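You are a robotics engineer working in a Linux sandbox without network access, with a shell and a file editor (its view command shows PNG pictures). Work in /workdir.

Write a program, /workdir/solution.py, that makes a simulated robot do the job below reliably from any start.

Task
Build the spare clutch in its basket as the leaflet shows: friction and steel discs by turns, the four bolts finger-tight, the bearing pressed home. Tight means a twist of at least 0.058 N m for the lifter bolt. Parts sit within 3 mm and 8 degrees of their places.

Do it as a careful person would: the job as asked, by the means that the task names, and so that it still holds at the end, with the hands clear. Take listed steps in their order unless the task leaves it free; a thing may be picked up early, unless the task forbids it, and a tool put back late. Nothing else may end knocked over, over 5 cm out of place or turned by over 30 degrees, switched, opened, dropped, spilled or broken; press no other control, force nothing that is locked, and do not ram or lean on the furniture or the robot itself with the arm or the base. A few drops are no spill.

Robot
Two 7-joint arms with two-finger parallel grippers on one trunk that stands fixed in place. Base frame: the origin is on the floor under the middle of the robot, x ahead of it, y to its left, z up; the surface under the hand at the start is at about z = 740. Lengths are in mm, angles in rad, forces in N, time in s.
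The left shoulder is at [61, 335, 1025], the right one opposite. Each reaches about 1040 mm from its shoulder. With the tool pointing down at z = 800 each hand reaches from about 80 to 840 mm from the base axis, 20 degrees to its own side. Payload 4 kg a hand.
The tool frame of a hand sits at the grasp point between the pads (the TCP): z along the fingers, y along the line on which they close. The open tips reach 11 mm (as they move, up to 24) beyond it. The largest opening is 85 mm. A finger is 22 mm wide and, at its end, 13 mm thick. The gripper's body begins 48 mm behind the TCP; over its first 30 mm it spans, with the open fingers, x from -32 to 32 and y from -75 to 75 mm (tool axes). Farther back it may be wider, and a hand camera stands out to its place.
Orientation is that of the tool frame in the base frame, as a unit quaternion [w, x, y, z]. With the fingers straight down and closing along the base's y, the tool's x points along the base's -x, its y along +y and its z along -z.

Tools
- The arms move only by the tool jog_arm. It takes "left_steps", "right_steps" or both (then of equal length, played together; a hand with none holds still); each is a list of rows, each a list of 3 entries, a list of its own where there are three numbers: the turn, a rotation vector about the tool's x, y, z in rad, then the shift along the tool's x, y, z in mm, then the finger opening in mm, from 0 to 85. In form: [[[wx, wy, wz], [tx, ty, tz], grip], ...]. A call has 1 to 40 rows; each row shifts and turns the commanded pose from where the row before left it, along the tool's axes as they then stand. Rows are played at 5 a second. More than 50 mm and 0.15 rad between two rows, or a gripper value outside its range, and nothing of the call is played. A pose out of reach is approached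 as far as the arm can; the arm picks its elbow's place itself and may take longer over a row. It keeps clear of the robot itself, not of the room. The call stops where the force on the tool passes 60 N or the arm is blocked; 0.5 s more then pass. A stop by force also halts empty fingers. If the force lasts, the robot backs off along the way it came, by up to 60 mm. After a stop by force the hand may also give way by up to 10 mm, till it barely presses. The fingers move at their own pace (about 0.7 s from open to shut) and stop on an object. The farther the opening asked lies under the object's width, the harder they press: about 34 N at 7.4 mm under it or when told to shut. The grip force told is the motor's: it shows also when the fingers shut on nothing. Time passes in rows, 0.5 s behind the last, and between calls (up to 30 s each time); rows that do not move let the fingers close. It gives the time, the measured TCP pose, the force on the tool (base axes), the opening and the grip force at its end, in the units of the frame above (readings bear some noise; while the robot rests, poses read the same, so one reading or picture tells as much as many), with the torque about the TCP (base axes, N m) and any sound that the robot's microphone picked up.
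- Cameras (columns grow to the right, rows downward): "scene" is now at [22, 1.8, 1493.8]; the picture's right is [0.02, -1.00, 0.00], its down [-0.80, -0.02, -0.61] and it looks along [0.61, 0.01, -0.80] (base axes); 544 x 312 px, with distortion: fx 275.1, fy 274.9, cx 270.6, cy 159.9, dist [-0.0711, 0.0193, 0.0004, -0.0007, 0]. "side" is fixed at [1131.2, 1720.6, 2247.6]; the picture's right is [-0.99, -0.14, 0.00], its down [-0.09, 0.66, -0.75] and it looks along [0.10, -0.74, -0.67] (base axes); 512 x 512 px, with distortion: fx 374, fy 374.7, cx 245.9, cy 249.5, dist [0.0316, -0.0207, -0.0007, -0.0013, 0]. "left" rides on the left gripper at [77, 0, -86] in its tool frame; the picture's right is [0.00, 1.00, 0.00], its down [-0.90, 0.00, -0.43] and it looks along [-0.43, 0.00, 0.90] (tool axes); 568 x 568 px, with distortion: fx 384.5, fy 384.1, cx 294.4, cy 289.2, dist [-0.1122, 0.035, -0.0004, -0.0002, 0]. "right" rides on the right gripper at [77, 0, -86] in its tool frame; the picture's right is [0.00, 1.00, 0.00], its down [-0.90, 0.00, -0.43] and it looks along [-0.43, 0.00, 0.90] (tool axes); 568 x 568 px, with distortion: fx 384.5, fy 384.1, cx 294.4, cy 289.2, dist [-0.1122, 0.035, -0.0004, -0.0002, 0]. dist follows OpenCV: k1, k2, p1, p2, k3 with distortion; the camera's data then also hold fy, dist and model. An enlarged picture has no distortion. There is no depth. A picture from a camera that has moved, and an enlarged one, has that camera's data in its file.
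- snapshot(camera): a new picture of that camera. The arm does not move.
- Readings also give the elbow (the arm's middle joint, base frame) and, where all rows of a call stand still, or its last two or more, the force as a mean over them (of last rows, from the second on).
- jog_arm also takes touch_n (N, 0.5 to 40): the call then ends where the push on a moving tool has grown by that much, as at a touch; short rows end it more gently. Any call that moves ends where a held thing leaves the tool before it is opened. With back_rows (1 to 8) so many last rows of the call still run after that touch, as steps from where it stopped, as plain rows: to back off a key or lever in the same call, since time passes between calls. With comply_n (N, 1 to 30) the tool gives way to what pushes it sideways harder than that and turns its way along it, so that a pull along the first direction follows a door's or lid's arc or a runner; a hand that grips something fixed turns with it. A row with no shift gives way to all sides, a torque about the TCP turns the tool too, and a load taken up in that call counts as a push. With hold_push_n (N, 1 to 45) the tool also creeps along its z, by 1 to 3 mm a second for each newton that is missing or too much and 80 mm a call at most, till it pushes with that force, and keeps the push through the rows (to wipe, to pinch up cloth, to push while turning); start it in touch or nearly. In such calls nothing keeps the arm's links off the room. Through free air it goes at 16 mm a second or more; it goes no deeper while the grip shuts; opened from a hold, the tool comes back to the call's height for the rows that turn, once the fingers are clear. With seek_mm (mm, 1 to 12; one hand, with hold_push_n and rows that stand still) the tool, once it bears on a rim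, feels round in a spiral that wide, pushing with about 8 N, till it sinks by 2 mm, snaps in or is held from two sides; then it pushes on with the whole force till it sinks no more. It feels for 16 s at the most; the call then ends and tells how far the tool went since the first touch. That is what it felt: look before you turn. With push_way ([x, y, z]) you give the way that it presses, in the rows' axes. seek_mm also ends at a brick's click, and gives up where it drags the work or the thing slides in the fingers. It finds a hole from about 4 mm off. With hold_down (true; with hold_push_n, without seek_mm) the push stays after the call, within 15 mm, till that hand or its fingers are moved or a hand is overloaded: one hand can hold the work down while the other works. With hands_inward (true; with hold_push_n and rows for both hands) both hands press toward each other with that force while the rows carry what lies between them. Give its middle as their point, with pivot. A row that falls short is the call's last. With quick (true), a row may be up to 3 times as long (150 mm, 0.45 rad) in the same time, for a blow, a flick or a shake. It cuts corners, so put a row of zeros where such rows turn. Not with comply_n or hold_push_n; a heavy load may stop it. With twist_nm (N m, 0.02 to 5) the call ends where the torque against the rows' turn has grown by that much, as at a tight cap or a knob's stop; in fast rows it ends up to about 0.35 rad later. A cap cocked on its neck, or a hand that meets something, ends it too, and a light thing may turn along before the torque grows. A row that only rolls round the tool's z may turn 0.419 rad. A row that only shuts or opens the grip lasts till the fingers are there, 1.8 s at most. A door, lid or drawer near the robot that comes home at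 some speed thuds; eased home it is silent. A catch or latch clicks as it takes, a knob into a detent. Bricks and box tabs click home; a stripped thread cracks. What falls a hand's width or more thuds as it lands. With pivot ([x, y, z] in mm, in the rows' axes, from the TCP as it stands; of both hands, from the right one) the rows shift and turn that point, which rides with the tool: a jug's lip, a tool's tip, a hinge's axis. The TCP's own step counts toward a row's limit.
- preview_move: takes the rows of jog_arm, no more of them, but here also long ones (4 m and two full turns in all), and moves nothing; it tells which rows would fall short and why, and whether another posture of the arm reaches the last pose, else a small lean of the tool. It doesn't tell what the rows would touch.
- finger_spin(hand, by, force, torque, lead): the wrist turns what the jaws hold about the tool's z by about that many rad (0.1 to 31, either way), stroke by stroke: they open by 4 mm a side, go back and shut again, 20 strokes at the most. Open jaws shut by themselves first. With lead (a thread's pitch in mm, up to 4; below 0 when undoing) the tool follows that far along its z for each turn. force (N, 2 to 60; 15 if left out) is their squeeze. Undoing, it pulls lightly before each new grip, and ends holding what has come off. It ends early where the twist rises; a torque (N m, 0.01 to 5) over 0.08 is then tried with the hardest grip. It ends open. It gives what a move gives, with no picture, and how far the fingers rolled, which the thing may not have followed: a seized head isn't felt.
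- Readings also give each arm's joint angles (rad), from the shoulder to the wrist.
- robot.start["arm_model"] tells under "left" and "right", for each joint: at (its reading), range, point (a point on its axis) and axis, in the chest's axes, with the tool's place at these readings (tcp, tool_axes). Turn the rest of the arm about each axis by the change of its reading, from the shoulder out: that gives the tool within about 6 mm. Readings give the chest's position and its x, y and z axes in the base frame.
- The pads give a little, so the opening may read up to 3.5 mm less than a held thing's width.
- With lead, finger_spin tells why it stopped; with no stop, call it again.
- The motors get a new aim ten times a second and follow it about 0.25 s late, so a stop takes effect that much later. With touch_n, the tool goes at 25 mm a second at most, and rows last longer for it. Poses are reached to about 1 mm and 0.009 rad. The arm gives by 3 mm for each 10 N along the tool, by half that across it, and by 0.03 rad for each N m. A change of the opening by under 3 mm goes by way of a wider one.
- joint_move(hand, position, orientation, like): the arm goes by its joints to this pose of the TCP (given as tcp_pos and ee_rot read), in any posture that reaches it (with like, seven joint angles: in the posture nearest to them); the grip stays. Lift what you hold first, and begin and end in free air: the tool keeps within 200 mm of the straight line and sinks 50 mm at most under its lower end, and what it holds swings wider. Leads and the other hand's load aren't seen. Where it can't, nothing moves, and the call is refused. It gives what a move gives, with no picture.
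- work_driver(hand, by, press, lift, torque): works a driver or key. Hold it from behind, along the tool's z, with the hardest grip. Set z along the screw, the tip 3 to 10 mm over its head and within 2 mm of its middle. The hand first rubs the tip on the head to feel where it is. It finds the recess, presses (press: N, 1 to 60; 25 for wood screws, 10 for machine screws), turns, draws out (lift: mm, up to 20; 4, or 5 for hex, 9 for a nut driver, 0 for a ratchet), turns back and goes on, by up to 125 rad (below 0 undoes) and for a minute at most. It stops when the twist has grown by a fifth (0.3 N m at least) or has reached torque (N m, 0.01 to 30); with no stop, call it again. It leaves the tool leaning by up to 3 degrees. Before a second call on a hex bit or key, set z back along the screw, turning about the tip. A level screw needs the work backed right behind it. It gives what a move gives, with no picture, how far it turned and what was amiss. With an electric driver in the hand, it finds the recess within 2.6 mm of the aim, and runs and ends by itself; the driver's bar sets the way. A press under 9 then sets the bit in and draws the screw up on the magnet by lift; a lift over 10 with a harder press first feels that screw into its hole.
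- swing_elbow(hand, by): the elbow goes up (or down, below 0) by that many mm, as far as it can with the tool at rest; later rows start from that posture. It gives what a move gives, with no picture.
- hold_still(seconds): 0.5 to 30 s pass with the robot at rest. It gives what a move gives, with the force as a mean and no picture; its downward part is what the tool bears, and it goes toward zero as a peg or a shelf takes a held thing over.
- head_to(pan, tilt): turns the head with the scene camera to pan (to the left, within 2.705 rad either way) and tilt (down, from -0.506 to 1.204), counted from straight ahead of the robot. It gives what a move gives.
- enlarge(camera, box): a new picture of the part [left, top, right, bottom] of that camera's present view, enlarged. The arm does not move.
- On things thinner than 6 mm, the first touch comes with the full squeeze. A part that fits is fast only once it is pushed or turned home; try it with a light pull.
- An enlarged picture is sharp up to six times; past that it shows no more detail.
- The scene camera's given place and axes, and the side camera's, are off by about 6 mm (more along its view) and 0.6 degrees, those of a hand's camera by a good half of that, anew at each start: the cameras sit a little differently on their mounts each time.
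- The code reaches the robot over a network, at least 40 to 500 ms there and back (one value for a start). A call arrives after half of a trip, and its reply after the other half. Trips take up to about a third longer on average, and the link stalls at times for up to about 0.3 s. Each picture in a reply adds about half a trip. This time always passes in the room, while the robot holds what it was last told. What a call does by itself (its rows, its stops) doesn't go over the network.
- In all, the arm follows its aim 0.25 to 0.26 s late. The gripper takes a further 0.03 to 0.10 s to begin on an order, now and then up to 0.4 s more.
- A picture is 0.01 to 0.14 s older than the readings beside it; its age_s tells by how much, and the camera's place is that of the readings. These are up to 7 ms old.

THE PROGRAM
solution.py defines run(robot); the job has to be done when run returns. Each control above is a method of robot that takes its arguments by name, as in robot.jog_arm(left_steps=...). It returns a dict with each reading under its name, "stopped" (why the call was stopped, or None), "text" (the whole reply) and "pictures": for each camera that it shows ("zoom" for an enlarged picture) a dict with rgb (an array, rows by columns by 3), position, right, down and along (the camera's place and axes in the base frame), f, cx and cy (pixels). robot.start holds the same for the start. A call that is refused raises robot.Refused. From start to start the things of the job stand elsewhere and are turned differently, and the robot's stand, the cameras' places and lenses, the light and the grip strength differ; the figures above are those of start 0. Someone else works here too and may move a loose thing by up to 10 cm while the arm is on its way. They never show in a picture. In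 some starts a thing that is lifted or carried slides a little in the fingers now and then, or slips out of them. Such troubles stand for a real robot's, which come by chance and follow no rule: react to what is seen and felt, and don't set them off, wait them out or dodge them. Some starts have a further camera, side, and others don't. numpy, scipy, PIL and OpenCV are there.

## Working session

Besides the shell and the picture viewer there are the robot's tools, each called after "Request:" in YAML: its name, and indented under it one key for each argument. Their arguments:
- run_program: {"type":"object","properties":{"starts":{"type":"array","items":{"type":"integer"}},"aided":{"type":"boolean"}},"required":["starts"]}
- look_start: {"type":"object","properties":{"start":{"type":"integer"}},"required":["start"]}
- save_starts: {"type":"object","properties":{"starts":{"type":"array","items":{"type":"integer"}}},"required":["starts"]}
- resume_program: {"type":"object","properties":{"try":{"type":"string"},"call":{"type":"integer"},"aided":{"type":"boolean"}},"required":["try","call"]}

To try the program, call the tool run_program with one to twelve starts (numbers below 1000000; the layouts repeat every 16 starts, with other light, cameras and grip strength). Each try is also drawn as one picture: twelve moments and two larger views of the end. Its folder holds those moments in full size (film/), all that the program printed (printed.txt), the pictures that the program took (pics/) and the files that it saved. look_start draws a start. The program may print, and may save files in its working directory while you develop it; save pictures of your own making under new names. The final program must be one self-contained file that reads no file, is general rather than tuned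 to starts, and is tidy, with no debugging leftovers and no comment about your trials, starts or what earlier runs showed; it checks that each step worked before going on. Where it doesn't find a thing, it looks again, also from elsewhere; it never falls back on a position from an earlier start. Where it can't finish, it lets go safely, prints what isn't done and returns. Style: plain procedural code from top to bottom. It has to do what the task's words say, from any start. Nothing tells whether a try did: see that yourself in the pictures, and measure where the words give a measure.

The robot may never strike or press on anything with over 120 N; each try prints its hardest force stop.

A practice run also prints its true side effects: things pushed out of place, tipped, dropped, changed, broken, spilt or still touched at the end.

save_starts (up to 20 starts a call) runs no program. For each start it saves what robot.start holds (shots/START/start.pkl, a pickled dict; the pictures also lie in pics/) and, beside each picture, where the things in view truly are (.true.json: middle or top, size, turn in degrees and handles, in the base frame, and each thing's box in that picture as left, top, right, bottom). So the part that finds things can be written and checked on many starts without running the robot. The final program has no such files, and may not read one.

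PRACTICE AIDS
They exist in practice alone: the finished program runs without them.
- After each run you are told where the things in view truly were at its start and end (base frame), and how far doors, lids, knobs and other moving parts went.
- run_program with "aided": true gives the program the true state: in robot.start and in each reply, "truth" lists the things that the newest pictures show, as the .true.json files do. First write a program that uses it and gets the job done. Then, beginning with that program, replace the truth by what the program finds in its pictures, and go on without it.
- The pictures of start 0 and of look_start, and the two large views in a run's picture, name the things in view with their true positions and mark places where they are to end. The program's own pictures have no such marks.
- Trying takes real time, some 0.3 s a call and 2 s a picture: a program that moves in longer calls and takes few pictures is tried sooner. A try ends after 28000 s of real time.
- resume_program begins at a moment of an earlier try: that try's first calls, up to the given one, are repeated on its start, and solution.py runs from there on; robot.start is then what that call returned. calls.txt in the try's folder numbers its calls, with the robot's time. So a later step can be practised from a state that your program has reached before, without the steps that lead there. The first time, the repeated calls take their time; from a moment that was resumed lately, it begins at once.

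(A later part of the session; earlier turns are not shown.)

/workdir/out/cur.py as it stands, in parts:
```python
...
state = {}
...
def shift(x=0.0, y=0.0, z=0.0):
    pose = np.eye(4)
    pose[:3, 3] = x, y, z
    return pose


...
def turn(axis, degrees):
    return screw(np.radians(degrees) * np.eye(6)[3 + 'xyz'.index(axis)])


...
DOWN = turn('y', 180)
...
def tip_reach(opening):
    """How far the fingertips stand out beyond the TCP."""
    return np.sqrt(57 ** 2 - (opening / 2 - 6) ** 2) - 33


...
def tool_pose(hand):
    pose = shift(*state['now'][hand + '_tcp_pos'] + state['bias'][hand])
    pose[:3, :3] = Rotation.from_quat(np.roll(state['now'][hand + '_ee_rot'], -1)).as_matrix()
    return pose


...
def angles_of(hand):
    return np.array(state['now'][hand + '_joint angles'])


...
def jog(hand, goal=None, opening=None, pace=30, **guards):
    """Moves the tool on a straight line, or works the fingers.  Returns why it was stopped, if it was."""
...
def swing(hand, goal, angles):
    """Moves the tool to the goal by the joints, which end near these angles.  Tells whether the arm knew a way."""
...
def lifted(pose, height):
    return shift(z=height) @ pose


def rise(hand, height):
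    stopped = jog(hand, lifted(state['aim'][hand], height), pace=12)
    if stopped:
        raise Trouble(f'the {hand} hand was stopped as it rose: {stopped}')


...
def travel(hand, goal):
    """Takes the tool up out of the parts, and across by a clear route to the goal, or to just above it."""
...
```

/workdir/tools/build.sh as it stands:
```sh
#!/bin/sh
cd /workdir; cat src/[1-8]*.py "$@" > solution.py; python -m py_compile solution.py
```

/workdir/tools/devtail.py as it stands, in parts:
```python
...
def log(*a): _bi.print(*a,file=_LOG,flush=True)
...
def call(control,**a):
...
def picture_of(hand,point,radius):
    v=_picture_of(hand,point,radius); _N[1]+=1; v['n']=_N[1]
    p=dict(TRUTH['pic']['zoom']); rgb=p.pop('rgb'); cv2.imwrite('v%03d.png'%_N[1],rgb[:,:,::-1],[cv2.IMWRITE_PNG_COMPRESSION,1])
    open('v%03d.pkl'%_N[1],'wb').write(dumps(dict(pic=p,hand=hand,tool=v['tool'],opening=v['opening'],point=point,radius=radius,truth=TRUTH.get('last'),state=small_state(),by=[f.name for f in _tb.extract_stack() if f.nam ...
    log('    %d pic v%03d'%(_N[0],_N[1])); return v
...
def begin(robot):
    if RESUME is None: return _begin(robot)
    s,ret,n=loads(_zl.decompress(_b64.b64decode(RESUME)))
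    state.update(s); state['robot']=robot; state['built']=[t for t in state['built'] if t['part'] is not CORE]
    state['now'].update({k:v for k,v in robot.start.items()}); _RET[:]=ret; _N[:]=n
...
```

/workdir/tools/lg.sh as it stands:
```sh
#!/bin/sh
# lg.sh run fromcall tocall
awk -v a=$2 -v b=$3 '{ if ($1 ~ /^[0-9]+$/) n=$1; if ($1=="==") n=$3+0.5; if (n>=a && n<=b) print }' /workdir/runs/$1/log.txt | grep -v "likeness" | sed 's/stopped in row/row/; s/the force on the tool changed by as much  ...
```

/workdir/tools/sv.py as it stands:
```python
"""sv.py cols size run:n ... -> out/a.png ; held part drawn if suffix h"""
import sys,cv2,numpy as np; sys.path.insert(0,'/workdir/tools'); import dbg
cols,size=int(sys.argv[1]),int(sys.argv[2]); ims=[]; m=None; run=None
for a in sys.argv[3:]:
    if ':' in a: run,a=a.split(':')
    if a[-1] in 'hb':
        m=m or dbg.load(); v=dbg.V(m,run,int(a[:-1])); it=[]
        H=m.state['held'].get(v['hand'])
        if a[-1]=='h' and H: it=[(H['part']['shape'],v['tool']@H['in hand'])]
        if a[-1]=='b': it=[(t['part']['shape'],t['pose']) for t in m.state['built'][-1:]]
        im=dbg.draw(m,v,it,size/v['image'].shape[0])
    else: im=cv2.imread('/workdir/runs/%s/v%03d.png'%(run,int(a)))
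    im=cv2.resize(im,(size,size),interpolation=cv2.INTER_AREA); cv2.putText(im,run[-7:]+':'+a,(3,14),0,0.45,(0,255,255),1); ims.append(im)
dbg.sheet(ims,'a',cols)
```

```bash
cd /workdir && tools/lg.sh 015_start3 51 85 230| grep -v "pic v" | head -50; echo; tools/lg.sh 015_start3 148 235 230 | grep -v "jm . (.* 10[0-9][0-9]\.\|notice" | head -90
```

```text
best_turn -> PLATE (485.6 20.6 776.9 h90.1 l0.1) 0.76 T[[0.7 0.6] z[778.0, 818.0] y0.0 t0]
inspect -> (485.6 20.6 776.9 h90.1 l0.1) seat (485.4 21.0 777.6 h90.2 l0.0) in=True
== call 51 t158 cpu41 install FRICTION
52 162 jm r (476.1 97.7 1035.3 h-105.1 l0.3) w72.9/0 F[0 0 0] e[-0.3  0.3  0.6]   
notice -> STE(473.9 183.8 751.5 h0.5 l0.0)1.00 | 13
54 171 jm r (480.6 -159.5 1035.4 h-165.2 l0.3) w72.9/0 F[ 0 -1  0] e[-0.3 -0.   0.7]   
notice -> SPR(522.3 -306.0 739.6 h2.4 l0.0)0.96 | 13
56 176 jm r (329.4 -330.6 969.7 h-150.2 l0.3) w72.9/0 F[ 0  0 -1] e[-0.6 -0.6  0.1]   
57 178 jm l (476.6 341.8 1034.6 h119.8 l0.1) w85.3/0 F[ 0 -1 -1] e[-0.1  0.2 -0.1]   
notice -> STE(490.8 386.5 746.4 h134.1 l7.2)1.14 STE(474.5 183.6 751.7 h1.3 l0.0)1.06 | 13
59 186 jm l (329.3 369.6 969.6 h149.7 l0.4) w85.3/0 F[ 0  0 -1] e[-0.7 -0.4 -0. ]   
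60 189 jm r (671.7 -183.2 1019.3 h-165.0 l19.8) w72.9/0 F[1 2 0] e[0.3 0.6 0.1]   
notice -> CEN(628.8 -111.9 739.3 h86.4 l0.0)1.08 LIF(742.9 -246.6 739.4 h67.9 l0.0)1.19 | 13
62 197 jm r (481.2 -413.4 1035.3 h-165.3 l0.4) w72.9/0 F[0 0 0] e[-0.6 -0.6  0.6]   
notice -> SPR(509.6 -438.9 739.6 h0.4 l0.0)0.97 SPR(521.9 -306.8 739.6 h5.3 l0.0)1.08 BOL(561.0 -434.6 739.6 h41.1 l0.0)1.04 BOL(462.4 -427.7 745.6 h11.8 l0.0)0.99 BOL(388.0 -498.3 739.6 h17.3 l0.0)0.98 | 13
64 203 jm r (672.4 -436.7 1018.5 h-165.1 l19.7) w72.9/0 F[-1  0  0] e[ 0.1  0.4 -0.7]   
notice -> SPR(765.8 -342.4 739.6 h1.5 l0.0)1.12 SPR(639.5 -368.6 739.6 h0.2 l0.0)1.11 BEA(655.6 -298.9 739.5 h2.2 l0.0)1.12 BOL(636.4 -425.9 739.6 h16.4 l0.0)1.12 | 13
66 215 jm r (462.4 57.9 946.0 h-150.0 l9.9) w72.9/0 F[ 0 -1  0] e[-0.3  0.1 -0.3]   
notice ->  | 13
68 223 jm r (631.7 -3.5 939.6 h104.9 l20.1) w72.9/0 F[0 0 0] e[-0.1  0.1 -0.3]   
notice -> FRI(635.4 50.1 750.9 h0.5 l0.0)0.89 FRI(635.3 194.5 750.8 h28.0 l0.1)1.03 STE(474.9 181.1 751.7 h-0.6 l0.0)1.02 | 15
find -> FRICTION (635.4 50.1 750.9 h0.5 l0.0) T[[0.4 0.1] z[752.0, 755.0] y-56.0 t0]
choose_grip -> right w15 c1.5 (632.5 99.9 773.7 h-179.5 l6.0)
70 231 jm r (632.1 99.5 819.0 h-179.7 l5.8) w72.9/0 F[0 0 0] e[-0.4 -0.3  0.2]   
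71 232 jog r (632.2 99.4 819.2 h-179.7 l5.8) w27.1/0 F[ 0 -1  0]   
closer -> FRICTION (634.9 50.8 750.8 h34.0 l0.1) 0.75 T[[-0.1  0.8] z[752.0, 755.0] y-56.0 t0]
choose_grip -> right w15 c3.0 (639.5 100.6 773.4 h169.0 l12.0)
73 236 jm r (639.5 100.2 819.6 h169.2 l12.1) w27.1/0 F[0 0 0] e[-0.  -0.4  0.8] DQ0.21   
74 238 jm r (639.9 100.9 776.8 h169.2 l12.1) w27.1/0 F[-1  0 -1] e[ 0.4  0.3 -0.6]   
75 239 jog r (639.8 100.5 773.3 h169.2 l12.1) w27.1/0 F[-1  0  0]   
76 240 jog r (639.8 100.5 773.4 h169.2 l12.1) w14.9/21 F[0 0 0]   
pick -> right
77 242 jog r (639.1 100.1 818.3 h169.2 l12.1) w14.9/21 F[0 0 0]   
78 245 jm r (480.7 70.4 898.6 h-179.7 l11.9) w14.9/20 F[0 0 0] e[ 0.2 -0.3  0.5]   
79 246 jm r (480.0 70.4 852.8 h-179.8 l11.9) w14.9/21 F[0 1 0] e[-0.5 -0.3 -0.3]   
check_hold (484.8 20.6 830.4 h45.2 l0.2)
check_hold -> (485.0 20.3 830.8 h45.1 l0.5) [ 0.3  0.3 -0.1 -0.3  0.3  0.1]0.77 [ 0.5  0.2 -0.6 -0.1  0.2  0.2]0.77 T[[-0.   1.3] z[831.0, 835.0] y-45.0 t0]
81 248 jm r (480.3 71.3 824.6 h-179.7 l11.6) w14.9/21 F[ 0  0 -1] e[-0.1  0.4 -0.4]   
82 250 jog r (480.8 71.3 813.3 h-179.8 l11.6) w14.9/21 F[0 1 0]   
83 252 jog r (480.8 71.3 813.2 h-179.7 l11.6) w23.0/0 F[0 0 0]   
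set_down -> (485.4 21.0 782.6 h45.2 l0.0)
84 254 jog r (478.8 69.5 862.0 h-179.7 l11.6) w23.0/0 F[0 0 0]   
best_turn -> FRICTION (484.7 21.7 782.1 h45.2 l0.3) 0.72 T[[-0.3  0.7] z[783.0, 786.0] y-45.0 t0]
inspect -> (484.7 21.7 782.1 h45.2 l0.3) seat (485.4 21.0 782.6 h45.2 l0.0) in=True

148 pic v045
best_turn -> STEEL (484.3 21.3 789.1 h30.1 l0.1) 0.65 T[[0.3 1.3] z[790.0, 792.0] y-150.0 t0]
inspect -> (484.3 21.3 789.1 h30.1 l0.1) seat (485.4 21.0 790.1 h30.2 l0.0) in=True
== call 148 t382 cpu110 install FRICTION
150 pic v046
151 392 jm l (329.7 370.7 969.9 h179.9 l0.1) w18.3/0 F[0 0 0] e[-0.3  0.7  0.3] DQ0.13   
153 pic v047
155 pic v048
156 413 jm r (329.7 -329.8 969.7 h59.7 l0.3) w23.0/0 F[0 0 0] e[-0.3  0.2  0.1]   
158 pic v049
159 423 jm l (329.4 370.2 969.3 h180.0 l0.3) w18.3/0 F[ 0 -1  0] e[-0.6  0.2 -0.3]   
161 pic v050
163 pic v051
164 444 jm r (462.0 37.9 947.1 h150.2 l9.9) w23.0/0 F[ 0  0 -1] e[-0.7  0.1  0.8]   
165 pic v052
166 448 jm r (463.5 -126.1 946.7 h150.1 l10.1) w23.0/0 F[0 0 0] e[0.2 0.1 0.4]   
167 pic v053
168 455 jm r (632.1 -4.0 938.7 h104.9 l19.8) w23.0/0 F[ 0  1 -1] e[ 0.3 -0.4 -1.2]   
169 pic v054
170 462 jm r (623.4 -134.1 946.6 h104.8 l10.2) w23.0/0 F[2 0 0] e[-0.2  0.8  0.3]   
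171 pic v055
172 470 jm r (330.5 -330.2 969.5 h60.2 l0.1) w23.0/0 F[0 0 0] e[ 0.5 -0.2 -0.1]   
173 472 jm l (454.5 194.6 946.1 h120.0 l10.1) w18.3/0 F[ 0 -1 -1] e[-0.2  0.1 -0.2]   
174 pic v056
175 477 jm l (329.9 370.3 969.4 h150.2 l0.3) w18.3/0 F[-1  0  0] e[-0.1  0.3 -0.2] DQ0.14   
176 479 jm r (432.8 -294.3 946.3 h44.9 l9.8) w23.0/0 F[0 1 1] e[ 0.5  0.1 -0. ]   
177 pic v057
178 482 jm r (330.0 -329.7 970.2 h60.0 l0.3) w23.0/0 F[0 0 0] e[-0.   0.3  0.6]   
179 486 jm l (612.2 192.9 945.7 h74.8 l10.1) w18.3/0 F[0 0 0] e[ 0.2 -0.2 -0.6]   
180 pic v058
181 493 jm l (329.5 369.8 969.5 h150.1 l0.2) w18.3/0 F[ 0 -1  0] e[-0.5 -0.2 -0.1]   
182 495 jm r (572.9 -306.1 939.7 h30.0 l19.6) w23.0/0 F[0 0 1] e[ 0.6  0.4 -0.2]   
183 pic v059
184 501 jm r (740.0 -292.6 940.2 h14.7 l19.9) w23.0/0 F[1 0 0] e[0.5 0.3 0.3]   
185 pic v060
186 509 jm r (330.0 -329.9 969.3 h29.8 l0.3) w23.0/0 F[1 0 0] e[-0.   0.1 -0.3]   
187 511 jm l (454.1 357.9 945.5 h119.7 l10.3) w18.3/0 F[ 0  0 -1] e[-0.  -0.6 -0.8]   
188 pic v061
189 516 jm l (330.2 369.8 969.8 h150.1 l0.3) w18.3/0 F[0 1 0] e[ 0.2 -0.2  0.2]   
190 518 jm r (428.0 -444.6 946.0 h-0.2 l9.9) w23.0/0 F[0 0 0] e[ 0.9 -0.4 -0.3]   
191 pic v062
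192 525 jm r (330.3 -329.4 970.0 h30.3 l0.3) w23.0/0 F[1 0 1] e[0.3 0.6 0.4] DQ0.12   
193 528 jm l (616.2 356.0 945.9 h90.1 l10.1) w18.3/0 F[-1 -1 -1] e[-0.4 -0.4 -0.4]   
194 pic v063
find -> FRICTION (635.3 341.1 751.2 h23.7 l0.0) T[[0.3 1.1] z[752.0, 755.0] y-68.0 t0]
choose_grip -> left w15 c2.6 (680.9 361.1 775.5 h113.7 l0.0)
195 533 jm l (680.8 361.1 819.8 h113.7 l0.1) w18.3/0 F[ 0  0 -1] e[-0.1 -0.  -0.7]   
196 535 jog l (680.8 361.0 820.2 h113.7 l0.0) w26.7/0 F[0 0 0]   
197 pic v064
closer -> FRICTION (635.4 340.6 751.2 h-22.6 l0.5) 0.73 T[[0.4 0.6] z[752.0, 755.0] y-68.0 t0]
choose_grip -> left w15 c2.6 (589.6 359.6 775.9 h67.4 l0.5)
198 542 jm l (589.2 359.8 820.6 h67.6 l0.5) w26.5/0 F[1 0 1] e[-0.4  0.2 -0.3]   
199 pic v065
closer -> FRICTION (635.2 340.9 751.2 h22.3 l0.1) 0.71 T[[0.2 0.9] z[752.0, 755.0] y-68.0 t0]
choose_grip -> left w15 c2.6 (589.3 360.1 775.5 h67.3 l0.1)
200 547 jm l (589.5 360.1 779.3 h67.3 l0.3) w26.5/0 F[0 1 0] e[ 0.2  0.  -0.2] DQ0.10   
201 548 jog l (589.8 360.2 775.8 h67.3 l0.3) w26.5/0 F[1 0 1]   
202 549 jog l (589.9 360.0 776.3 h67.3 l0.1) w14.7/21 F[ 0 -1  1]   
pick -> left
203 551 jog l (589.4 358.4 823.9 h67.3 l0.1) w14.7/21 F[ 0  0 -1]   
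204 554 jm l (485.6 70.5 872.3 h0.2 l0.4) w14.7/21 F[0 0 0] e[ 0.2 -0.3 -0.4]   
205 555 jm l (485.3 71.5 852.7 h0.2 l0.4) w15.1/21 F[0 0 0] e[-0.1  0.7  0. ]   
206 pic v066
check_hold (485.2 21.8 827.4 h-44.8 l0.4)
check_hold -> (484.9 21.6 826.5 h-44.5 l0.9) [ 0.6 -0.2  0.3 -0.7 -0.1 -0.3]0.73 [ 0.9 -0.3  0.3 -0.8 -0.2 -0.6]0.77 T[[-0.1  0.6] z[826.0, 832.0] y-134.0 t1]
207 557 jm l (486.1 71.3 827.8 h-0.3 l0.6) w14.5/21 F[0 0 0] e[ 0.1  0.1 -0.2]   
208 559 jog l (485.9 71.4 823.0 h-0.3 l0.6) w0.2/17 F[0 1 0] STOP row 5: the held thing left the tool  
209 560 jog l (485.4 71.4 854.2 h-0.3 l0.7) w0.2/17 F[0 0 0]   
210 561 jm l (485.6 71.4 853.1 h-0.2 l0.6) w0.2/17 F[0 0 1] e[-0.4  0.2  0.1]   
211 pic v067
check_hold (484.9 21.2 827.6 h-44.9 l0.1)
TROUBLE in check_hold the friction disc has slipped
PRINT Trying again: the friction disc has slipped.
212 565 jog l (485.6 71.4 853.2 h-0.3 l0.6) w26.8/0 F[0 0 0]   
214 pic v068
215 575 jm l (329.5 370.6 969.1 h60.3 l0.2) w26.8/0 F[0 0 0] e[-0.5  0.6 -0.5]   
217 pic v069
218 583 jm r (329.9 -329.5 969.5 h29.8 l0.2) w23.0/0 F[1 0 0] e[-0.1  0.5 -0.1] DQ0.14   
220 pic v070
221 590 jm l (329.7 370.2 969.6 h60.0 l0.2) w26.8/0 F[0 1 0] e[-0.3  0.2 -0. ]   
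223 pic v071
225 pic v072
227 pic v073
228 622 jm r (463.1 37.2 946.2 h150.1 l10.1) w23.0/0 F[0 0 0] e[ 0.4 -0.6 -0.1]   
229 pic v074
230 626 jm r (631.4 -4.0 940.2 h105.2 l20.1) w23.0/0 F[0 0 0] e[-0.4 -0.4  0.3]   
231 pic v075
232 633 jm r (330.2 -329.8 970.5 h30.2 l0.2) w23.0/0 F[1 0 0] e[0.2 0.2 0.9]   
233 635 jm l (424.6 211.3 946.0 h-0.2 l9.9) w26.8/0 F[ 0  1 -1] e[-0.1 -0.5 -0.3]   
234 pic v076
```

```bash
cd /workdir && tools/lg.sh 015_start0 334 392 200 | grep -v "pic v\|notice" ; tools/lg.sh 015_start0 437 449 220;  tools/lg.sh 015_start0 485 512 220| grep -v "notice"
```

```text
best_turn -> SPRING (555.2 0.9 786.5 h77.5 l0.9) 0.82 T[[-0.1 -0.2] z[788.0, 820.0] y-173.0 t0]
inspect -> (555.2 0.9 786.5 h77.5 l0.9) seat (554.3 1.3 787.7 h77.6 l0.0) in=True
== call 334 t720 cpu165 install LIFTER
335 724 jm r (752.8 -269.5 974.0 h-14.9 l10.0) w24.6/0 F[1 0 1] e[-0.1  0.6  1.1]   
find -> LIFTER (785.1 -279.0 740.0 h49.8 l0.0) T[[-0.9 -1. ] z[740.0, 749.0] y-130.0 t0]
choose_grip -> right w51 c1.5 (783.4 -277.6 763.4 h-40.2 l6.0)
337 730 jm r (783.4 -277.6 820.7 h-40.1 l5.9) w24.6/0 F[0 0 0] e[-0.1 -0.   0.3]   
338 732 jog r (783.4 -277.5 820.8 h-40.1 l5.9) w66.5/0 F[0 0 0]   
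closer -> LIFTER (785.7 -278.7 739.1 h49.9 l0.0) 0.79 T[[-0.3 -0.7] z[740.0, 749.0] y-130.0 t0]
choose_grip -> right w51 c1.5 (784.1 -277.4 762.5 h-40.1 l6.0)
340 736 jm r (784.0 -277.2 766.2 h-40.1 l5.9) w66.5/0 F[0 0 0] e[-0.1  0.1 -0.3] DQ0.10   
341 738 jog r (783.5 -278.5 763.1 h-40.1 l5.9) w66.5/0 F[0 0 0]   
342 739 jm r (783.8 -277.1 763.2 h-40.1 l6.0) w66.5/0 F[-1  0  0] e[-0.3  0.2  0.1]   
343 741 jog r (783.9 -277.2 763.5 h-40.1 l6.0) w51.6/33 F[0 0 0]   
pick -> right
344 743 jog r (783.2 -277.0 823.3 h-40.1 l5.9) w51.6/33 F[ 0  0 -1]   
345 746 jm r (531.8 19.1 858.4 h2.6 l6.0) w51.6/34 F[0 0 0] e[-0.2 -0.3 -0.2]   
check_hold (534.2 19.1 834.0 h92.6 l0.1)
check_hold -> (533.2 18.9 833.9 h92.6 l0.3) [ 1.1 -0.2 -0.  -0.1 -0.3  0. ]0.80 [ 1.2 -0.2 -0.2 -0.1 -0.2  0. ]0.80 T[[ 0.1 -1.1] z[835.0, 844.0] y-87.0 t0]
347 748 jm r (533.3 19.4 847.2 h2.5 l6.0) w51.6/33 F[0 1 0] e[ 0.1 -0.3 -0.5]   
348 751 jog r (533.4 19.8 839.5 h2.5 l6.0) w51.6/33 F[1 0 0] STOP row 8: touch  
349 752 jog r (533.4 19.8 839.5 h2.5 l6.0) w60.2/0 F[ 0  0 -1]   
set_down -> (534.4 19.5 814.2 h92.6 l0.0)
350 754 jog r (533.2 19.6 889.4 h2.5 l6.0) w60.2/0 F[0 0 0]   
best_turn -> LIFTER (534.4 19.7 815.0 h92.6 l0.1) 0.81 T[[-0.6 -0.3] z[816.0, 824.0] y-87.0 t0]
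inspect -> (534.4 19.7 815.0 h92.6 l0.1) seat (534.4 19.5 814.2 h92.6 l0.0) in=True
== call 351 t754 cpu171 install BOLT
352 757 jm r (606.8 -282.4 893.8 h-14.8 l0.1) w60.2/0 F[ 0 -1  1] e[-0.2 -0.2  0.3]   
find -> BOLT (581.6 -276.0 740.2 h4.3 l0.0) T[[-0.4 -1. ] z[740.0, 761.0] y125.0 t0]
choose_grip -> right w10 c0.0 (581.6 -276.0 778.0 h-55.7 l0.0)
354 763 jm r (581.2 -276.5 823.0 h-55.5 l0.2) w60.2/0 F[ 1  0 -1] e[-0.4 -0.5  0. ]   
355 764 jog r (581.3 -276.6 823.3 h-55.9 l0.1) w24.5/0 F[ 1  0 -1]   
closer -> BOLT (582.1 -275.9 739.9 h7.4 l0.0) 0.77 T[[ 0.1 -0.9] z[740.0, 761.0] y125.0 t0]
choose_grip -> right w10 c0.0 (582.1 -275.9 777.7 h-52.6 l0.0)
357 768 jm r (582.1 -276.1 781.7 h-52.6 l0.3) w24.5/0 F[0 1 0] e[ 0.  -0.3 -0. ]   
358 769 jog r (582.0 -276.1 778.2 h-52.6 l0.2) w24.5/0 F[0 1 0]   
359 771 jog r (582.1 -276.1 778.5 h-52.6 l0.2) w10.2/33 F[-1 -1  0]   
pick -> right
360 773 jog r (581.8 -275.1 837.5 h-52.7 l0.2) w10.2/34 F[0 0 0]   
361 776 jm r (514.0 37.9 879.1 h-27.3 l0.2) w10.2/34 F[0 0 0] e[-0.7  0.1  0.3]   
check_hold (513.7 38.1 840.5 h32.7 l0.2)
check_hold -> (514.8 37.5 839.0 h31.7 l1.1) [-0.1  0.  -0.  -0.  -0.4  0. ]0.68 [-0.9 -0.2  1.5 -0.7 -0.8  1. ]0.74 T[[ 0.6 -1.5] z[841.0, 862.0] y153.0 t1]
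refine -> LIFTER (534.8 19.7 814.4 h92.8 l0.0) from (534.4 19.7 814.2 h92.6 l0.0) 0.87 T[[-0.2 -0.3] z[816.0, 824.0] y-87.0 t0]
363 777 jm r (514.7 37.7 866.3 h-26.2 l1.0) w10.2/34 F[0 0 1] e[-0.  -0.7  0. ]   
364 778 jm r (514.5 37.8 866.5 h-26.2 l1.0) w10.2/34 F[0 0 0] e[-0.2 -0.6  0.2]   
365 780 jm r (514.5 37.8 866.4 h-26.2 l1.0) w10.2/33 F[1 1 0] e[-0.2 -0.6  0.1]   
366 781 jm r (514.5 37.8 866.4 h-26.3 l1.0) w10.2/34 F[0 1 0] e[-0.2 -0.6  0.1]   
367 783 jog r (515.5 37.9 855.8 h-26.3 l1.0) w10.2/34 F[ 1 -1  4]   
368 785 jog r (515.5 37.9 855.8 h-26.2 l1.0) w18.0/0 F[ 0 -1  0]   
set_down -> (514.9 37.8 816.2 h32.8 l0.0)
369 787 jog r (513.5 38.3 904.1 h-26.2 l1.0) w18.0/0 F[-1  0  0]   
best_turn -> BOLT (515.7 37.4 816.1 h33.3 l1.8) 0.78 T[[ 0.5 -1.4] z[817.0, 839.0] y154.0 t0]
inspect -> (515.7 37.4 816.1 h33.3 l1.8) seat (514.9 37.8 816.2 h32.8 l0.0) in=True
== call 370 t787 cpu176 install BOLT
371 792 jm r (446.3 -411.8 894.4 h-30.3 l0.2) w18.0/0 F[ 1  0 -1] e[-0.3 -0.6  0.9]   
find -> BOLT (423.7 -398.2 740.2 h32.2 l0.0) T[[-0.3 -1.2] z[740.0, 761.0] y94.0 t0]
choose_grip -> right w10 c0.0 (423.7 -398.2 777.9 h-27.8 l0.0)
373 796 jm r (423.7 -398.1 822.9 h-27.7 l0.2) w18.0/0 F[-1 -1  0] e[ 0.   0.1 -0.1]   
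374 797 jog r (423.8 -398.1 823.0 h-27.7 l0.2) w24.0/0 F[0 0 0]   
closer -> BOLT (423.7 -398.1 739.9 h36.3 l0.0) 0.75 T[[-0.3 -1.1] z[740.0, 761.0] y94.0 t0]
choose_grip -> right w10 c0.0 (423.7 -398.1 777.7 h-23.7 l0.0)
376 802 jm r (423.7 -398.4 781.6 h-23.7 l0.1) w24.0/0 F[0 1 0] e[ 0.  -0.3 -0.2] DQ0.14   
377 803 jog r (423.5 -398.4 777.7 h-23.7 l0.2) w24.0/0 F[ 0 -1  0]   
378 804 jog r (423.4 -398.4 777.7 h-23.7 l0.2) w9.9/34 F[0 0 0]   
pick -> right
379 806 jog r (422.9 -397.8 834.9 h-23.7 l0.2) w9.9/34 F[-1  0  0]   
380 810 jm r (515.9 0.1 889.9 h-27.1 l0.1) w9.9/34 F[0 0 0] e[-0.7  0.4 -0.1]   
check_hold (516.1 0.0 852.1 h32.9 l0.1)
check_hold -> (517.3 -1.3 849.4 h33.0 l0.5) [-0.1 -0.3 -0.   0.3 -0.1  0.1]0.53 [-1.6 -0.6  2.8  0.1 -0.4 -0.1]0.66 T[[ 1.3 -1.2] z[852.0, 874.0] y93.0 t1]
refine -> LIFTER (534.2 19.4 814.4 h93.1 l0.0) from (534.8 19.7 814.2 h92.8 l0.0) 0.80 T[[ 0.2 -0.6] z[816.0, 824.0] y-87.0 t0]
382 812 jm r (515.2 0.9 867.0 h-27.1 l0.3) w9.9/33 F[1 0 0] e[0.1 0.5 0.2]   
383 813 jm r (515.2 0.6 867.1 h-27.2 l0.3) w9.9/34 F[-1  0 -1] e[0.1 0.2 0.3]   
384 815 jog r (515.3 0.7 862.2 h-27.1 l0.3) w9.9/33 F[0 0 0] STOP row 8: touch  
385 817 jog r (515.5 -0.6 894.0 h-27.1 l0.3) w9.9/34 F[2 0 0]   
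386 818 jm r (515.3 0.4 893.4 h-27.1 l0.3) w9.9/33 F[-1  0 -1] e[ 0.2 -0.   0.6]   
check_hold (516.5 -0.8 852.9 h33.0 l0.1)
check_hold -> (516.3 -0.1 852.6 h33.1 l0.3) [ 0.5  0.4  0.3 -0.2  0.1 -0.1]0.69 [-0.4  0.3  1.7 -0.5  0.6 -1.9]0.72 T[[ 1.2 -1.2] z[855.0, 877.0] y93.0 t1]
refine -> LIFTER (534.4 19.7 814.5 h93.1 l0.0) from (534.2 19.4 814.2 h93.1 l0.0) 0.80 T[[ 0.4 -0.4] z[816.0, 824.0] y-87.0 t0]
388 820 jm r (515.8 0.2 867.3 h-27.1 l0.3) w9.9/34 F[0 0 0] e[ 0.2 -0.   0.3]   
389 823 jog r (515.9 -0.3 855.1 h-27.2 l0.3) w9.9/33 F[1 0 0]   
390 824 jog r (515.0 0.3 854.8 h-27.1 l0.3) w18.1/0 F[0 0 0]   
set_down -> (516.4 -0.5 816.2 h33.1 l0.0)
391 826 jog r (516.1 0.9 904.9 h-27.2 l0.3) w18.1/0 F[0 0 0]   
best_turn -> BOLT (515.9 -0.2 816.3 h33.0 l1.1) 0.78 T[[ 0.7 -1.1] z[817.0, 839.0] y93.0 t0]
inspect -> (515.9 -0.2 816.3 h33.0 l1.1) seat (516.4 -0.5 816.2 h33.1 l0.0) in=True
437 pic v106
best_turn -> BOLT (553.6 38.4 816.0 h30.3 l1.5) 0.79 T[[ 0.4 -1.4] z[816.0, 838.0] y149.0 t0]
inspect -> (553.6 38.4 816.0 h30.3 l1.5) seat (553.6 38.7 816.2 h30.3 l0.0) in=True
== call 437 t904 cpu195 tighten 
choose_grip -> right w10 c0.0 (516.3 38.1 854.0 h-29.2 l0.0)
438 907 jm r (516.4 38.0 900.3 h-29.1 l0.2) w18.0/0 F[-1  0  0] e[ 0.1 -0.1  1.3]   
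439 908 jog r (516.5 38.1 898.7 h-29.1 l0.2) w23.8/0 F[-1  0 -1]   
440 pic v107
refine -> LIFTER (534.8 19.5 814.4 h90.8 l0.0) from (534.6 19.5 814.2 h90.3 l0.0) 0.69 T[[-0.2 -0.5] z[816.0, 824.0] y-89.0 t0]
best_turn -> BOLT (515.4 38.1 816.1 h36.5 l0.9) 0.79 T[[ 0.5 -1. ] z[817.0, 839.0] y154.0 t0]
choose_grip -> right w10 c0.0 (515.4 38.3 854.0 h-23.5 l0.0)
441 911 jm r (515.0 38.1 884.2 h-23.4 l0.3) w23.8/0 F[0 0 0] e[-0.4 -0.2  0.2]   
442 912 jm r (515.4 38.7 858.4 h-23.5 l0.2) w23.8/0 F[ 1 -1 -1] e[-0.   0.4  0.4]   
443 913 jog r (515.4 38.7 854.3 h-23.5 l0.2) w23.8/0 F[0 1 0]   
444 977 finger_spin r (516.8 38.7 852.1 h26.2 l0.6) w15.9/0 F[0 0 0]   rolled 17.977/6 M[-0.01, 0.02, 0.01]
445 1046 finger_spin r (516.0 38.7 850.5 h36.4 l0.7) w15.9/0 F[0 0 1]   rolled 15.533/6 M[0.02, 0.01, 0.0]
446 1074 finger_spin r (515.9 38.6 850.4 h149.7 l0.8) w15.9/0 F[1 0 1] STOP the twist at the wrist rose to the torque asked for  rolled 1.833/3 M[-0.01, 0.01, -0.01]
447 1075 jog r (515.9 38.6 850.4 h149.7 l0.8) w19.8/0 F[0 0 0]   
448 1077 jog r (515.8 38.5 900.7 h149.7 l0.8) w19.8/0 F[1 0 0]   
449 pic v108
refine -> LIFTER (534.3 18.7 814.3 h90.2 l0.0) from (534.8 19.5 814.2 h90.8 l0.0) 0.65 T[[-0.7 -1.3] z[815.0, 824.0] y-90.0 t1]
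best_turn -> BOLT (515.4 38.2 811.1 h28.8 l0.1) 0.68 T[[-0.6 -0.8] z[812.0, 833.0] y-90.0 t0]
485 pic v114
refine -> LIFTER (534.2 17.9 814.3 h90.6 l0.0) from (534.0 18.2 814.2 h90.0 l0.0) 0.59 T[[ 0.2 -1.1] z[815.0, 824.0] y-90.0 t0]
best_turn -> BOLT (553.1 37.6 810.7 h45.3 l0.1) 0.59 T[[-0.9 -1.4] z[812.0, 833.0] y-73.0 t0]
== call 485 t1593 cpu200 true_up 
== call 485 t1593 cpu200 install BEARING
486 1597 jm r (685.8 -314.3 909.0 h105.0 l0.3) w19.8/0 F[1 0 0] e[0.3 0.3 0.5]   
487 pic v115
find -> BEARING (692.0 -336.1 740.0 h0.7 l0.0) 
choose_grip -> right w27 c14.6 (688.0 -343.2 767.1 h60.7 l36.0)
488 1606 jm r (687.1 -342.3 819.3 h60.5 l35.9) w19.8/0 F[ 0  0 -1] e[-0.9  0.9 -0.8]   
489 1607 jog r (687.2 -341.8 820.0 h60.6 l35.9) w42.2/0 F[1 0 0]   
490 pic v116
closer -> BEARING (691.9 -335.7 738.8 h1.9 l0.1) 0.77 
choose_grip -> right w27 c14.6 (688.1 -342.9 765.9 h61.9 l35.9)
491 1614 jm r (688.6 -341.2 771.7 h62.2 l36.1) w42.2/0 F[ 0  0 -1] e[0.5 1.6 1.8]   
492 1615 jm r (688.4 -341.3 771.3 h62.2 l36.1) w42.2/0 F[0 0 0] e[0.3 1.5 1.4]   
493 1616 jm r (688.4 -341.3 771.3 h62.2 l36.1) w42.2/0 F[0 0 0] e[0.3 1.5 1.4]   
494 1617 jm r (688.4 -341.3 771.3 h62.2 l36.1) w42.2/0 F[1 0 0] e[0.3 1.5 1.4]   
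495 1618 jm r (688.4 -341.3 771.3 h62.2 l36.1) w42.2/0 F[-1  0  0] e[0.3 1.5 1.4]   
496 1619 jm r (688.4 -341.3 771.3 h62.2 l36.1) w42.2/0 F[ 0  0 -1] e[0.3 1.5 1.4]   
497 1620 jm r (688.4 -341.3 771.3 h62.2 l36.1) w42.2/0 F[ 0  0 -1] e[0.3 1.5 1.4]   
498 1622 jog r (689.2 -341.6 766.6 h62.0 l36.0) w42.2/0 F[0 0 0]   
499 1623 jm r (688.7 -341.4 766.5 h62.0 l36.0) w42.2/0 F[0 0 0] e[ 0.6  1.4 -0.1]   
500 1624 jm r (688.4 -341.5 766.2 h62.0 l36.0) w42.2/0 F[0 0 0] e[ 0.3  1.3 -0.4]   
501 1625 jm r (688.4 -341.5 766.2 h62.0 l36.0) w42.2/0 F[0 0 0] e[ 0.3  1.3 -0.4]   
502 1626 jm r (688.4 -341.5 766.2 h62.0 l36.0) w42.2/0 F[0 0 1] e[ 0.3  1.3 -0.4]   
503 1627 jm r (688.4 -341.5 766.2 h62.0 l36.0) w42.2/0 F[ 0 -1  0] e[ 0.3  1.3 -0.4]   
504 1628 jm r (688.4 -341.5 766.2 h62.0 l36.0) w42.2/0 F[-1  1  0] e[ 0.3  1.3 -0.4]   
505 1629 jm r (688.4 -341.5 766.2 h62.0 l36.0) w42.2/0 F[0 0 0] e[ 0.3  1.3 -0.4]   
506 1630 jog r (687.6 -341.0 766.3 h62.2 l36.1) w27.3/34 F[0 0 1]   
pick -> right
507 1632 jog r (688.4 -339.5 826.6 h62.1 l35.9) w27.3/34 F[ 0  0 -1]   
508 1635 jm r (533.6 11.1 877.0 h90.7 l36.2) w27.3/34 F[1 1 0] e[-0.7 -0.   0.3]   
509 pic v117
check_hold (533.5 17.9 849.5 h30.7 l0.2)
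check_hold -> (533.7 18.1 849.5 h30.9 l0.4) [-0.1 -0.1  0.2  0.1  0.4 -0.4]0.86 [-0.5 -0.1  0.8  0.   0.3 -0.6]0.87 
refine -> LIFTER (534.4 17.6 814.1 h90.5 l0.0) from (534.2 17.9 814.2 h90.6 l0.0) 0.65 T[[ 0.4 -1.4] z[815.0, 824.0] y-90.0 t0]
510 1637 jm r (534.7 10.5 854.9 h89.9 l36.7) w27.3/34 F[0 0 0] e[ 0.3 -0.   0.2]   
511 1639 jog r (535.0 10.8 848.9 h90.0 l36.7) w27.3/34 F[-2  0  3]   
512 1641 jog r (535.3 10.9 848.3 h90.2 l36.8) w34.2/0 F[1 1 3]   
set_down -> (534.4 17.6 821.2 h30.5 l0.0)
```

```bash
cd /workdir && tools/lg.sh 015_start0 513 518 220| grep -v "notice"; tools/lg.sh 015_start10 281 300 220| grep -v "notice"; python tools/sv.py 4 400 015_start0:93h 97h 98h 108b 117h 118 119 89h
```

```text
513 1643 jog r (533.4 9.8 896.4 h90.1 l36.6) w34.3/0 F[ 0 -1  0]   
514 pic v118
best_turn -> BEARING (534.1 18.6 820.4 h30.3 l1.6) 0.38 
515 1650 jm r (533.1 15.0 965.9 h-120.1 l10.1) w34.3/0 F[0 0 0] e[ 0.2 -0.  -0.4]   
516 pic v119
best_turn -> BEARING (533.8 17.6 821.2 h30.7 l0.8) 0.34 
closer -> BEARING (534.2 14.3 821.0 h26.8 l0.0) 0.31 
inspect -> None
PRINT The bearing is not in its seat.
517 1653 jm r (525.7 95.8 1035.7 h-105.2 l0.1) w34.3/0 F[0 0 0] e[-0.4  0.1  0.4]   
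518 pic v120
281 pic v076
best_turn -> SPRING (353.3 49.6 786.9 h14.2 l1.3) 0.75 T[[-0.9 -1.1] z[788.0, 820.0] y132.0 t0]
inspect -> (353.3 49.6 786.9 h14.2 l1.3) seat (353.1 49.4 786.9 h14.4 l0.0) in=True
== call 281 t603 cpu170 install LIFTER
282 606 jm r (633.0 -219.3 974.0 h-104.9 l0.1) w23.5/0 F[-1  0  1] e[-0.2  0.2 -0.1]   
283 pic v077
find -> LIFTER (635.7 -212.7 739.2 h56.2 l0.0) T[[-0.3 -0.7] z[740.0, 749.0] y146.0 t0]
choose_grip -> right w51 c1.5 (637.5 -213.9 762.6 h-33.8 l6.0)
284 616 jm r (637.0 -213.5 819.6 h-33.9 l5.8) w23.5/0 F[0 0 0] e[-0.4  0.4 -0. ]   
285 618 jog r (637.1 -213.5 819.9 h-33.9 l5.9) w66.0/0 F[-1  0  0]   
286 pic v078
closer -> LIFTER (635.6 -212.5 738.3 h56.1 l0.1) 0.83 T[[-0.4 -0.5] z[740.0, 749.0] y146.0 t0]
choose_grip -> right w51 c1.5 (637.4 -213.6 761.7 h-33.9 l6.0)
287 621 jm r (637.2 -213.8 765.5 h-34.0 l5.8) w66.0/0 F[0 1 0] e[-0.2 -0.1 -0.3] DQ0.10   
288 623 jog r (636.9 -213.5 761.9 h-33.9 l5.8) w66.0/0 F[ 0  0 -1]   
289 624 jog r (636.8 -213.4 762.0 h-33.9 l5.9) w51.7/27 F[0 1 0]   
pick -> right
290 626 jog r (637.0 -213.4 822.1 h-33.9 l5.8) w51.7/28 F[1 0 0]   
TROUBLE in travel no clear way for the right arm
PRINT Trying again: no clear way for the right arm.
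291 627 jm r (636.8 -213.6 821.4 h-33.9 l5.9) w51.7/27 F[-1  0  0] e[ 0.  -0.2 -0.6]   
292 632 jog r (636.2 -212.6 762.0 h-33.9 l5.9) w51.7/27 F[0 1 0]   
293 633 jog r (636.6 -214.0 762.0 h-33.9 l5.9) w67.0/0 F[0 0 0]   
294 634 jog r (636.9 -212.5 809.8 h-33.9 l5.8) w67.0/0 F[0 1 0]   
TROUBLE in travel no clear way for the right arm
PRINT Not finished: no clear way for the right arm.
295 638 jm r (330.3 -330.5 969.8 h-30.1 l0.0) w67.0/0 F[1 0 0] e[ 0.3 -0.5  0.3]   
END 638.1 None cpu 179.045852432
```

View /workdir/out/a.png

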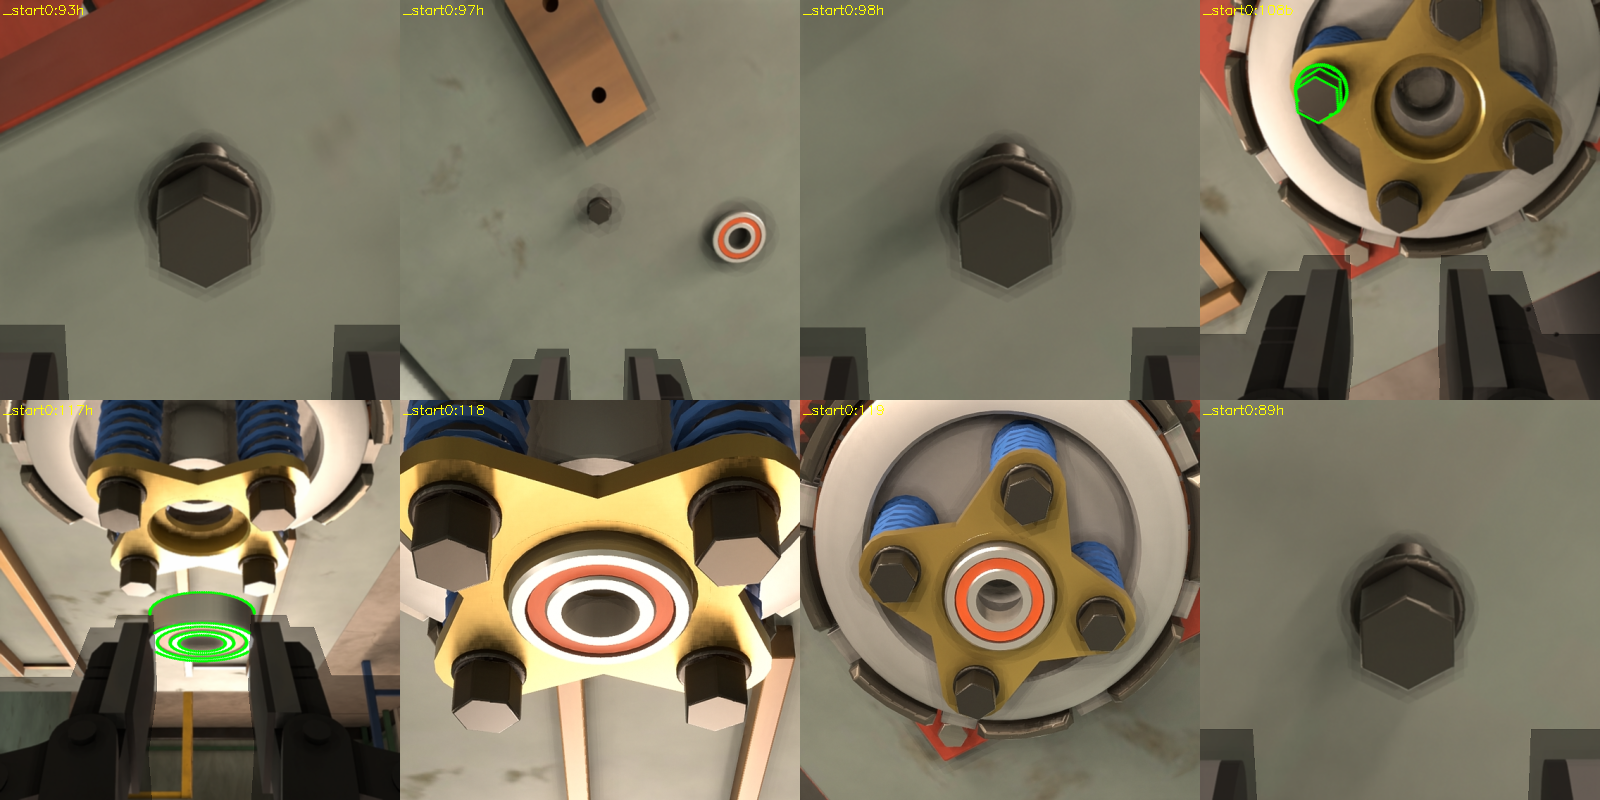

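```bash
cd /workdir && cat > out/exp1.py <<'E'

def err(h,g): return (tool_pose(h)[:3,3]-g[:3,3]).round(2)
def run(robot):
  try:
    begin(robot); state['bench']=state['built'][0]['pose']=shift(485,20,740)
    h='right'
    for P in (shift(485,20,880)@turn('z',-30)@DOWN, shift(640,-60,880)@turn('z',100)@DOWN, shift(400,-100,880)@turn('z',170)@DOWN@turn('y',12)):
        travel(h,P); c=P.copy(); out=[err(h,P)]
        for k in range(3):
            c=shift(*-err(h,P))@c; swing(h,c,angles_of(h)); out.append(err(h,P))
        log('A jm comp',*out)
        out=[]
        for k in range(1,6): g=lifted(P,-2*k); swing(h,g,angles_of(h)); out.append(err(h,g))
        log('D jm steps',*out)
        swing(h,P,angles_of(h)); out=[err(h,P)]
        for k in range(1,6): g=lifted(P,-3*k); jog(h,g,pace=1.5,touch_n=5); out.append(err(h,g))
        log('B jog steps',*out)
        call('hold_still',seconds=2); log('B still',err(h,g))
        swing(h,P,angles_of(h)); out=[err(h,P)]; off=np.zeros(3)
        for k in range(1,8):
            g=lifted(P,-3*k); jog(h,shift(*off)@g,pace=1.5,touch_n=5); out.append(err(h,g)); off-=0.8*err(h,g)*[1,1,0]
        log('C jog fb',*out)
        out=[]
        for k in range(5):
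            jog(h,shift(*off)@g,pace=1.5); out.append(err(h,g)); off-=0.8*err(h,g)*[1,1,0]
        log('E jog fb in place',*out)
        swing(h,P,angles_of(h)); out=[err(h,P)]
        for k in range(1,4): g=lifted(P,-3*k); jog(h,g,pace=0.3,touch_n=5); out.append(err(h,g))
        log('F slow jog steps',*out)
    h='left'
    for x,y,z in ((474,182,752),(635,340,752)):
        g=shift(x,y,z-4+tip_reach(70))@turn('z',0)@DOWN
        travel(h,lifted(g,40)); jog(h,opening=54); jog(h,g,pace=4,touch_n=5); jog(h,opening=85); picture_of(h,np.array([x,y,z]),75)
        jog(h,lifted(g,60),pace=12); picture_of(h,np.array([x,y,z+60]),75)
        a=angles_of(h); swing(h,shift(-100,-20,100)@g@turn('z',40),a); swing(h,lifted(g,60),a); picture_of(h,np.array([x,y,z+60]),75)
        log([t for t in TRUTH['last'] if 'disc' in t['name']])
        jog(h,lifted(g,-3),pace=3,touch_n=5); picture_of(h,np.array([x,y,z]),75); jog(h,opening=54); rise(h,60)
  except Exception: log(_tb.format_exc())
E
tools/build.sh tools/devtail.py out/exp1.py
```

```text
(no output)
```

Request:
run_program:
  starts: [3]
  aided: true

```text
start 3: the program ran to its end; ended at 36 s after 17 calls; force stops 0; side effects: none; picture: runs/016_start3/film.png
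truly, at the start (base frame, mm): four-post plate middle [445.0, -157.0, 760.0], turned -56.0 degrees; friction disc middle [635.0, 340.0, 753.0], turned -68.0 degrees; plain steel disc middle [491.0, 386.0, 747.0], turned -90.0 degrees; friction disc middle [635.0, 195.0, 753.0], turned -62.0 degrees; plain steel disc middle [474.0, 182.0, 753.0], turned -86.0 degrees; friction disc middle [635.0, 50.0, 753.0], turned -56.0 degrees; clutch centre middle [628.0, -113.0, 752.0], turned 86.0 degrees; lifter plate middle [743.0, -248.0, 744.0], turned -112.0 degrees; clutch spring middle [639.0, -370.0, 756.0], turned -140.0 degrees; clutch spring middle [765.0, -344.0, 756.0], turned 60.0 degrees; clutch spring middle [521.0, -308.0, 756.0], turned -38.0 degrees; clutch spring middle [509.0, -440.0, 756.0], turned 41.0 degrees; lifter bolt middle [460.0, -429.0, 751.0], turned -45.0 degrees; lifter bolt middle [387.0, -499.0, 751.0], turned -97.0 degrees; lifter bolt middle [560.0, -435.0, 751.0], turned 0.0 degrees; lifter bolt middle [636.0, -427.0, 751.0], turned -99.0 degrees
truly, at the end (base frame, mm): four-post plate middle [445.0, -157.0, 760.0], turned -56.0 degrees; friction disc middle [635.0, 340.0, 753.0], turned -68.0 degrees; plain steel disc middle [491.0, 386.0, 747.0], turned -90.0 degrees; friction disc middle [635.0, 195.0, 753.0], turned -62.0 degrees; plain steel disc middle [474.0, 182.0, 753.0], turned -86.0 degrees; friction disc middle [635.0, 50.0, 753.0], turned -56.0 degrees; clutch centre middle [628.0, -113.0, 752.0], turned 86.0 degrees; lifter plate middle [743.0, -248.0, 744.0], turned -112.0 degrees; clutch spring middle [639.0, -370.0, 756.0], turned -140.0 degrees; clutch spring middle [765.0, -344.0, 756.0], turned 60.0 degrees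; clutch spring middle [521.0, -308.0, 756.0], turned -38.0 degrees; clutch spring middle [509.0, -440.0, 756.0], turned 41.0 degrees; lifter bolt middle [460.0, -429.0, 751.0], turned -45.0 degrees; lifter bolt middle [387.0, -499.0, 751.0], turned -97.0 degrees; lifter bolt middle [560.0, -435.0, 751.0], turned 0.0 degrees; lifter bolt middle [636.0, -427.0, 751.0], turned -99.0 degrees
```

```bash
cd /workdir && tail -32 runs/016_start3/log.txt | cut -c1-220; grep -i -n "joint_move\|jog_arm" runs/016_start3/calls.txt | tail -2 | cut -c1-400
```

```text
  find_basket -> 1.23 (482.0 21.0 740.0 h0.0 l0.0)
   1 joint_move EXC it found no way there; nothing moved
    2 18 jm r (485.1 20.1 899.7 h-30.0 l0.1) w85.3/0 F[-1  0  0] e[ 0.1  0.1 -0.3]   
   3 joint_move EXC it found no way there; nothing moved
    4 19 jm r (485.2 20.5 925.3 h-30.1 l0.0) w85.3/0 F[-1 -1  0] e[0.2 0.5 0.3]   
   5 joint_move EXC it found no way there; nothing moved
    6 23 jm r (458.5 -154.2 1028.0 h-0.2 l0.3) w85.3/0 F[0 0 0] e[-0.4  0.1  0.2]   
   7 joint_move EXC it found no way there; nothing moved
    8 26 jm r (458.9 -154.4 1027.5 h-30.2 l0.0) w85.3/0 F[0 0 1] e[ 0.  -0.1 -0.2]   
   9 joint_move EXC it found no way there; nothing moved
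    10 28 jm r (398.6 -114.8 1048.1 h-0.2 l0.4) w85.3/0 F[ 0 -1  0] e[-0.3 -0.5  0.3]   
   11 joint_move EXC it found no way there; nothing moved
    12 31 jm r (398.7 -113.8 1047.9 h-30.1 l0.2) w85.3/0 F[0 0 0] e[-0.2  0.5  0.2]   
   13 joint_move EXC it found no way there; nothing moved
   14 joint_move EXC it found no way there; nothing moved
   15 joint_move EXC it found no way there; nothing moved
    16 35 jm r (372.4 -268.7 1165.7 h-0.1 l0.3) w85.3/0 F[0 0 1] e[-0.4 -0.1  0.2]   
   17 joint_move EXC it found no way there; nothing moved
  TROUBLE in travel no clear way for the right arm
Traceback (most recent call last):
  File "solution.py", line 1401, in run
    travel(h,P); c=P.copy(); out=[err(h,P)]
    ~~~~~~^^^^^
  File "solution.py", line 1349, in w
    try: r=f(*a,**k)
           ~^^^^^^^^
  File "solution.py", line 655, in travel
    raise Trouble(f'no clear way for the {hand} arm')
<run_path>.Trouble: no clear way for the right arm

6:6 30.8 s joint_move
7:7 35.3 s joint_move
```

```bash
cd /workdir && sed -i "s/^    h='right'$/    h='right'; state['active']='left'/" out/exp1.py && tools/build.sh tools/devtail.py out/exp1.py
```

```text
(no output)
```

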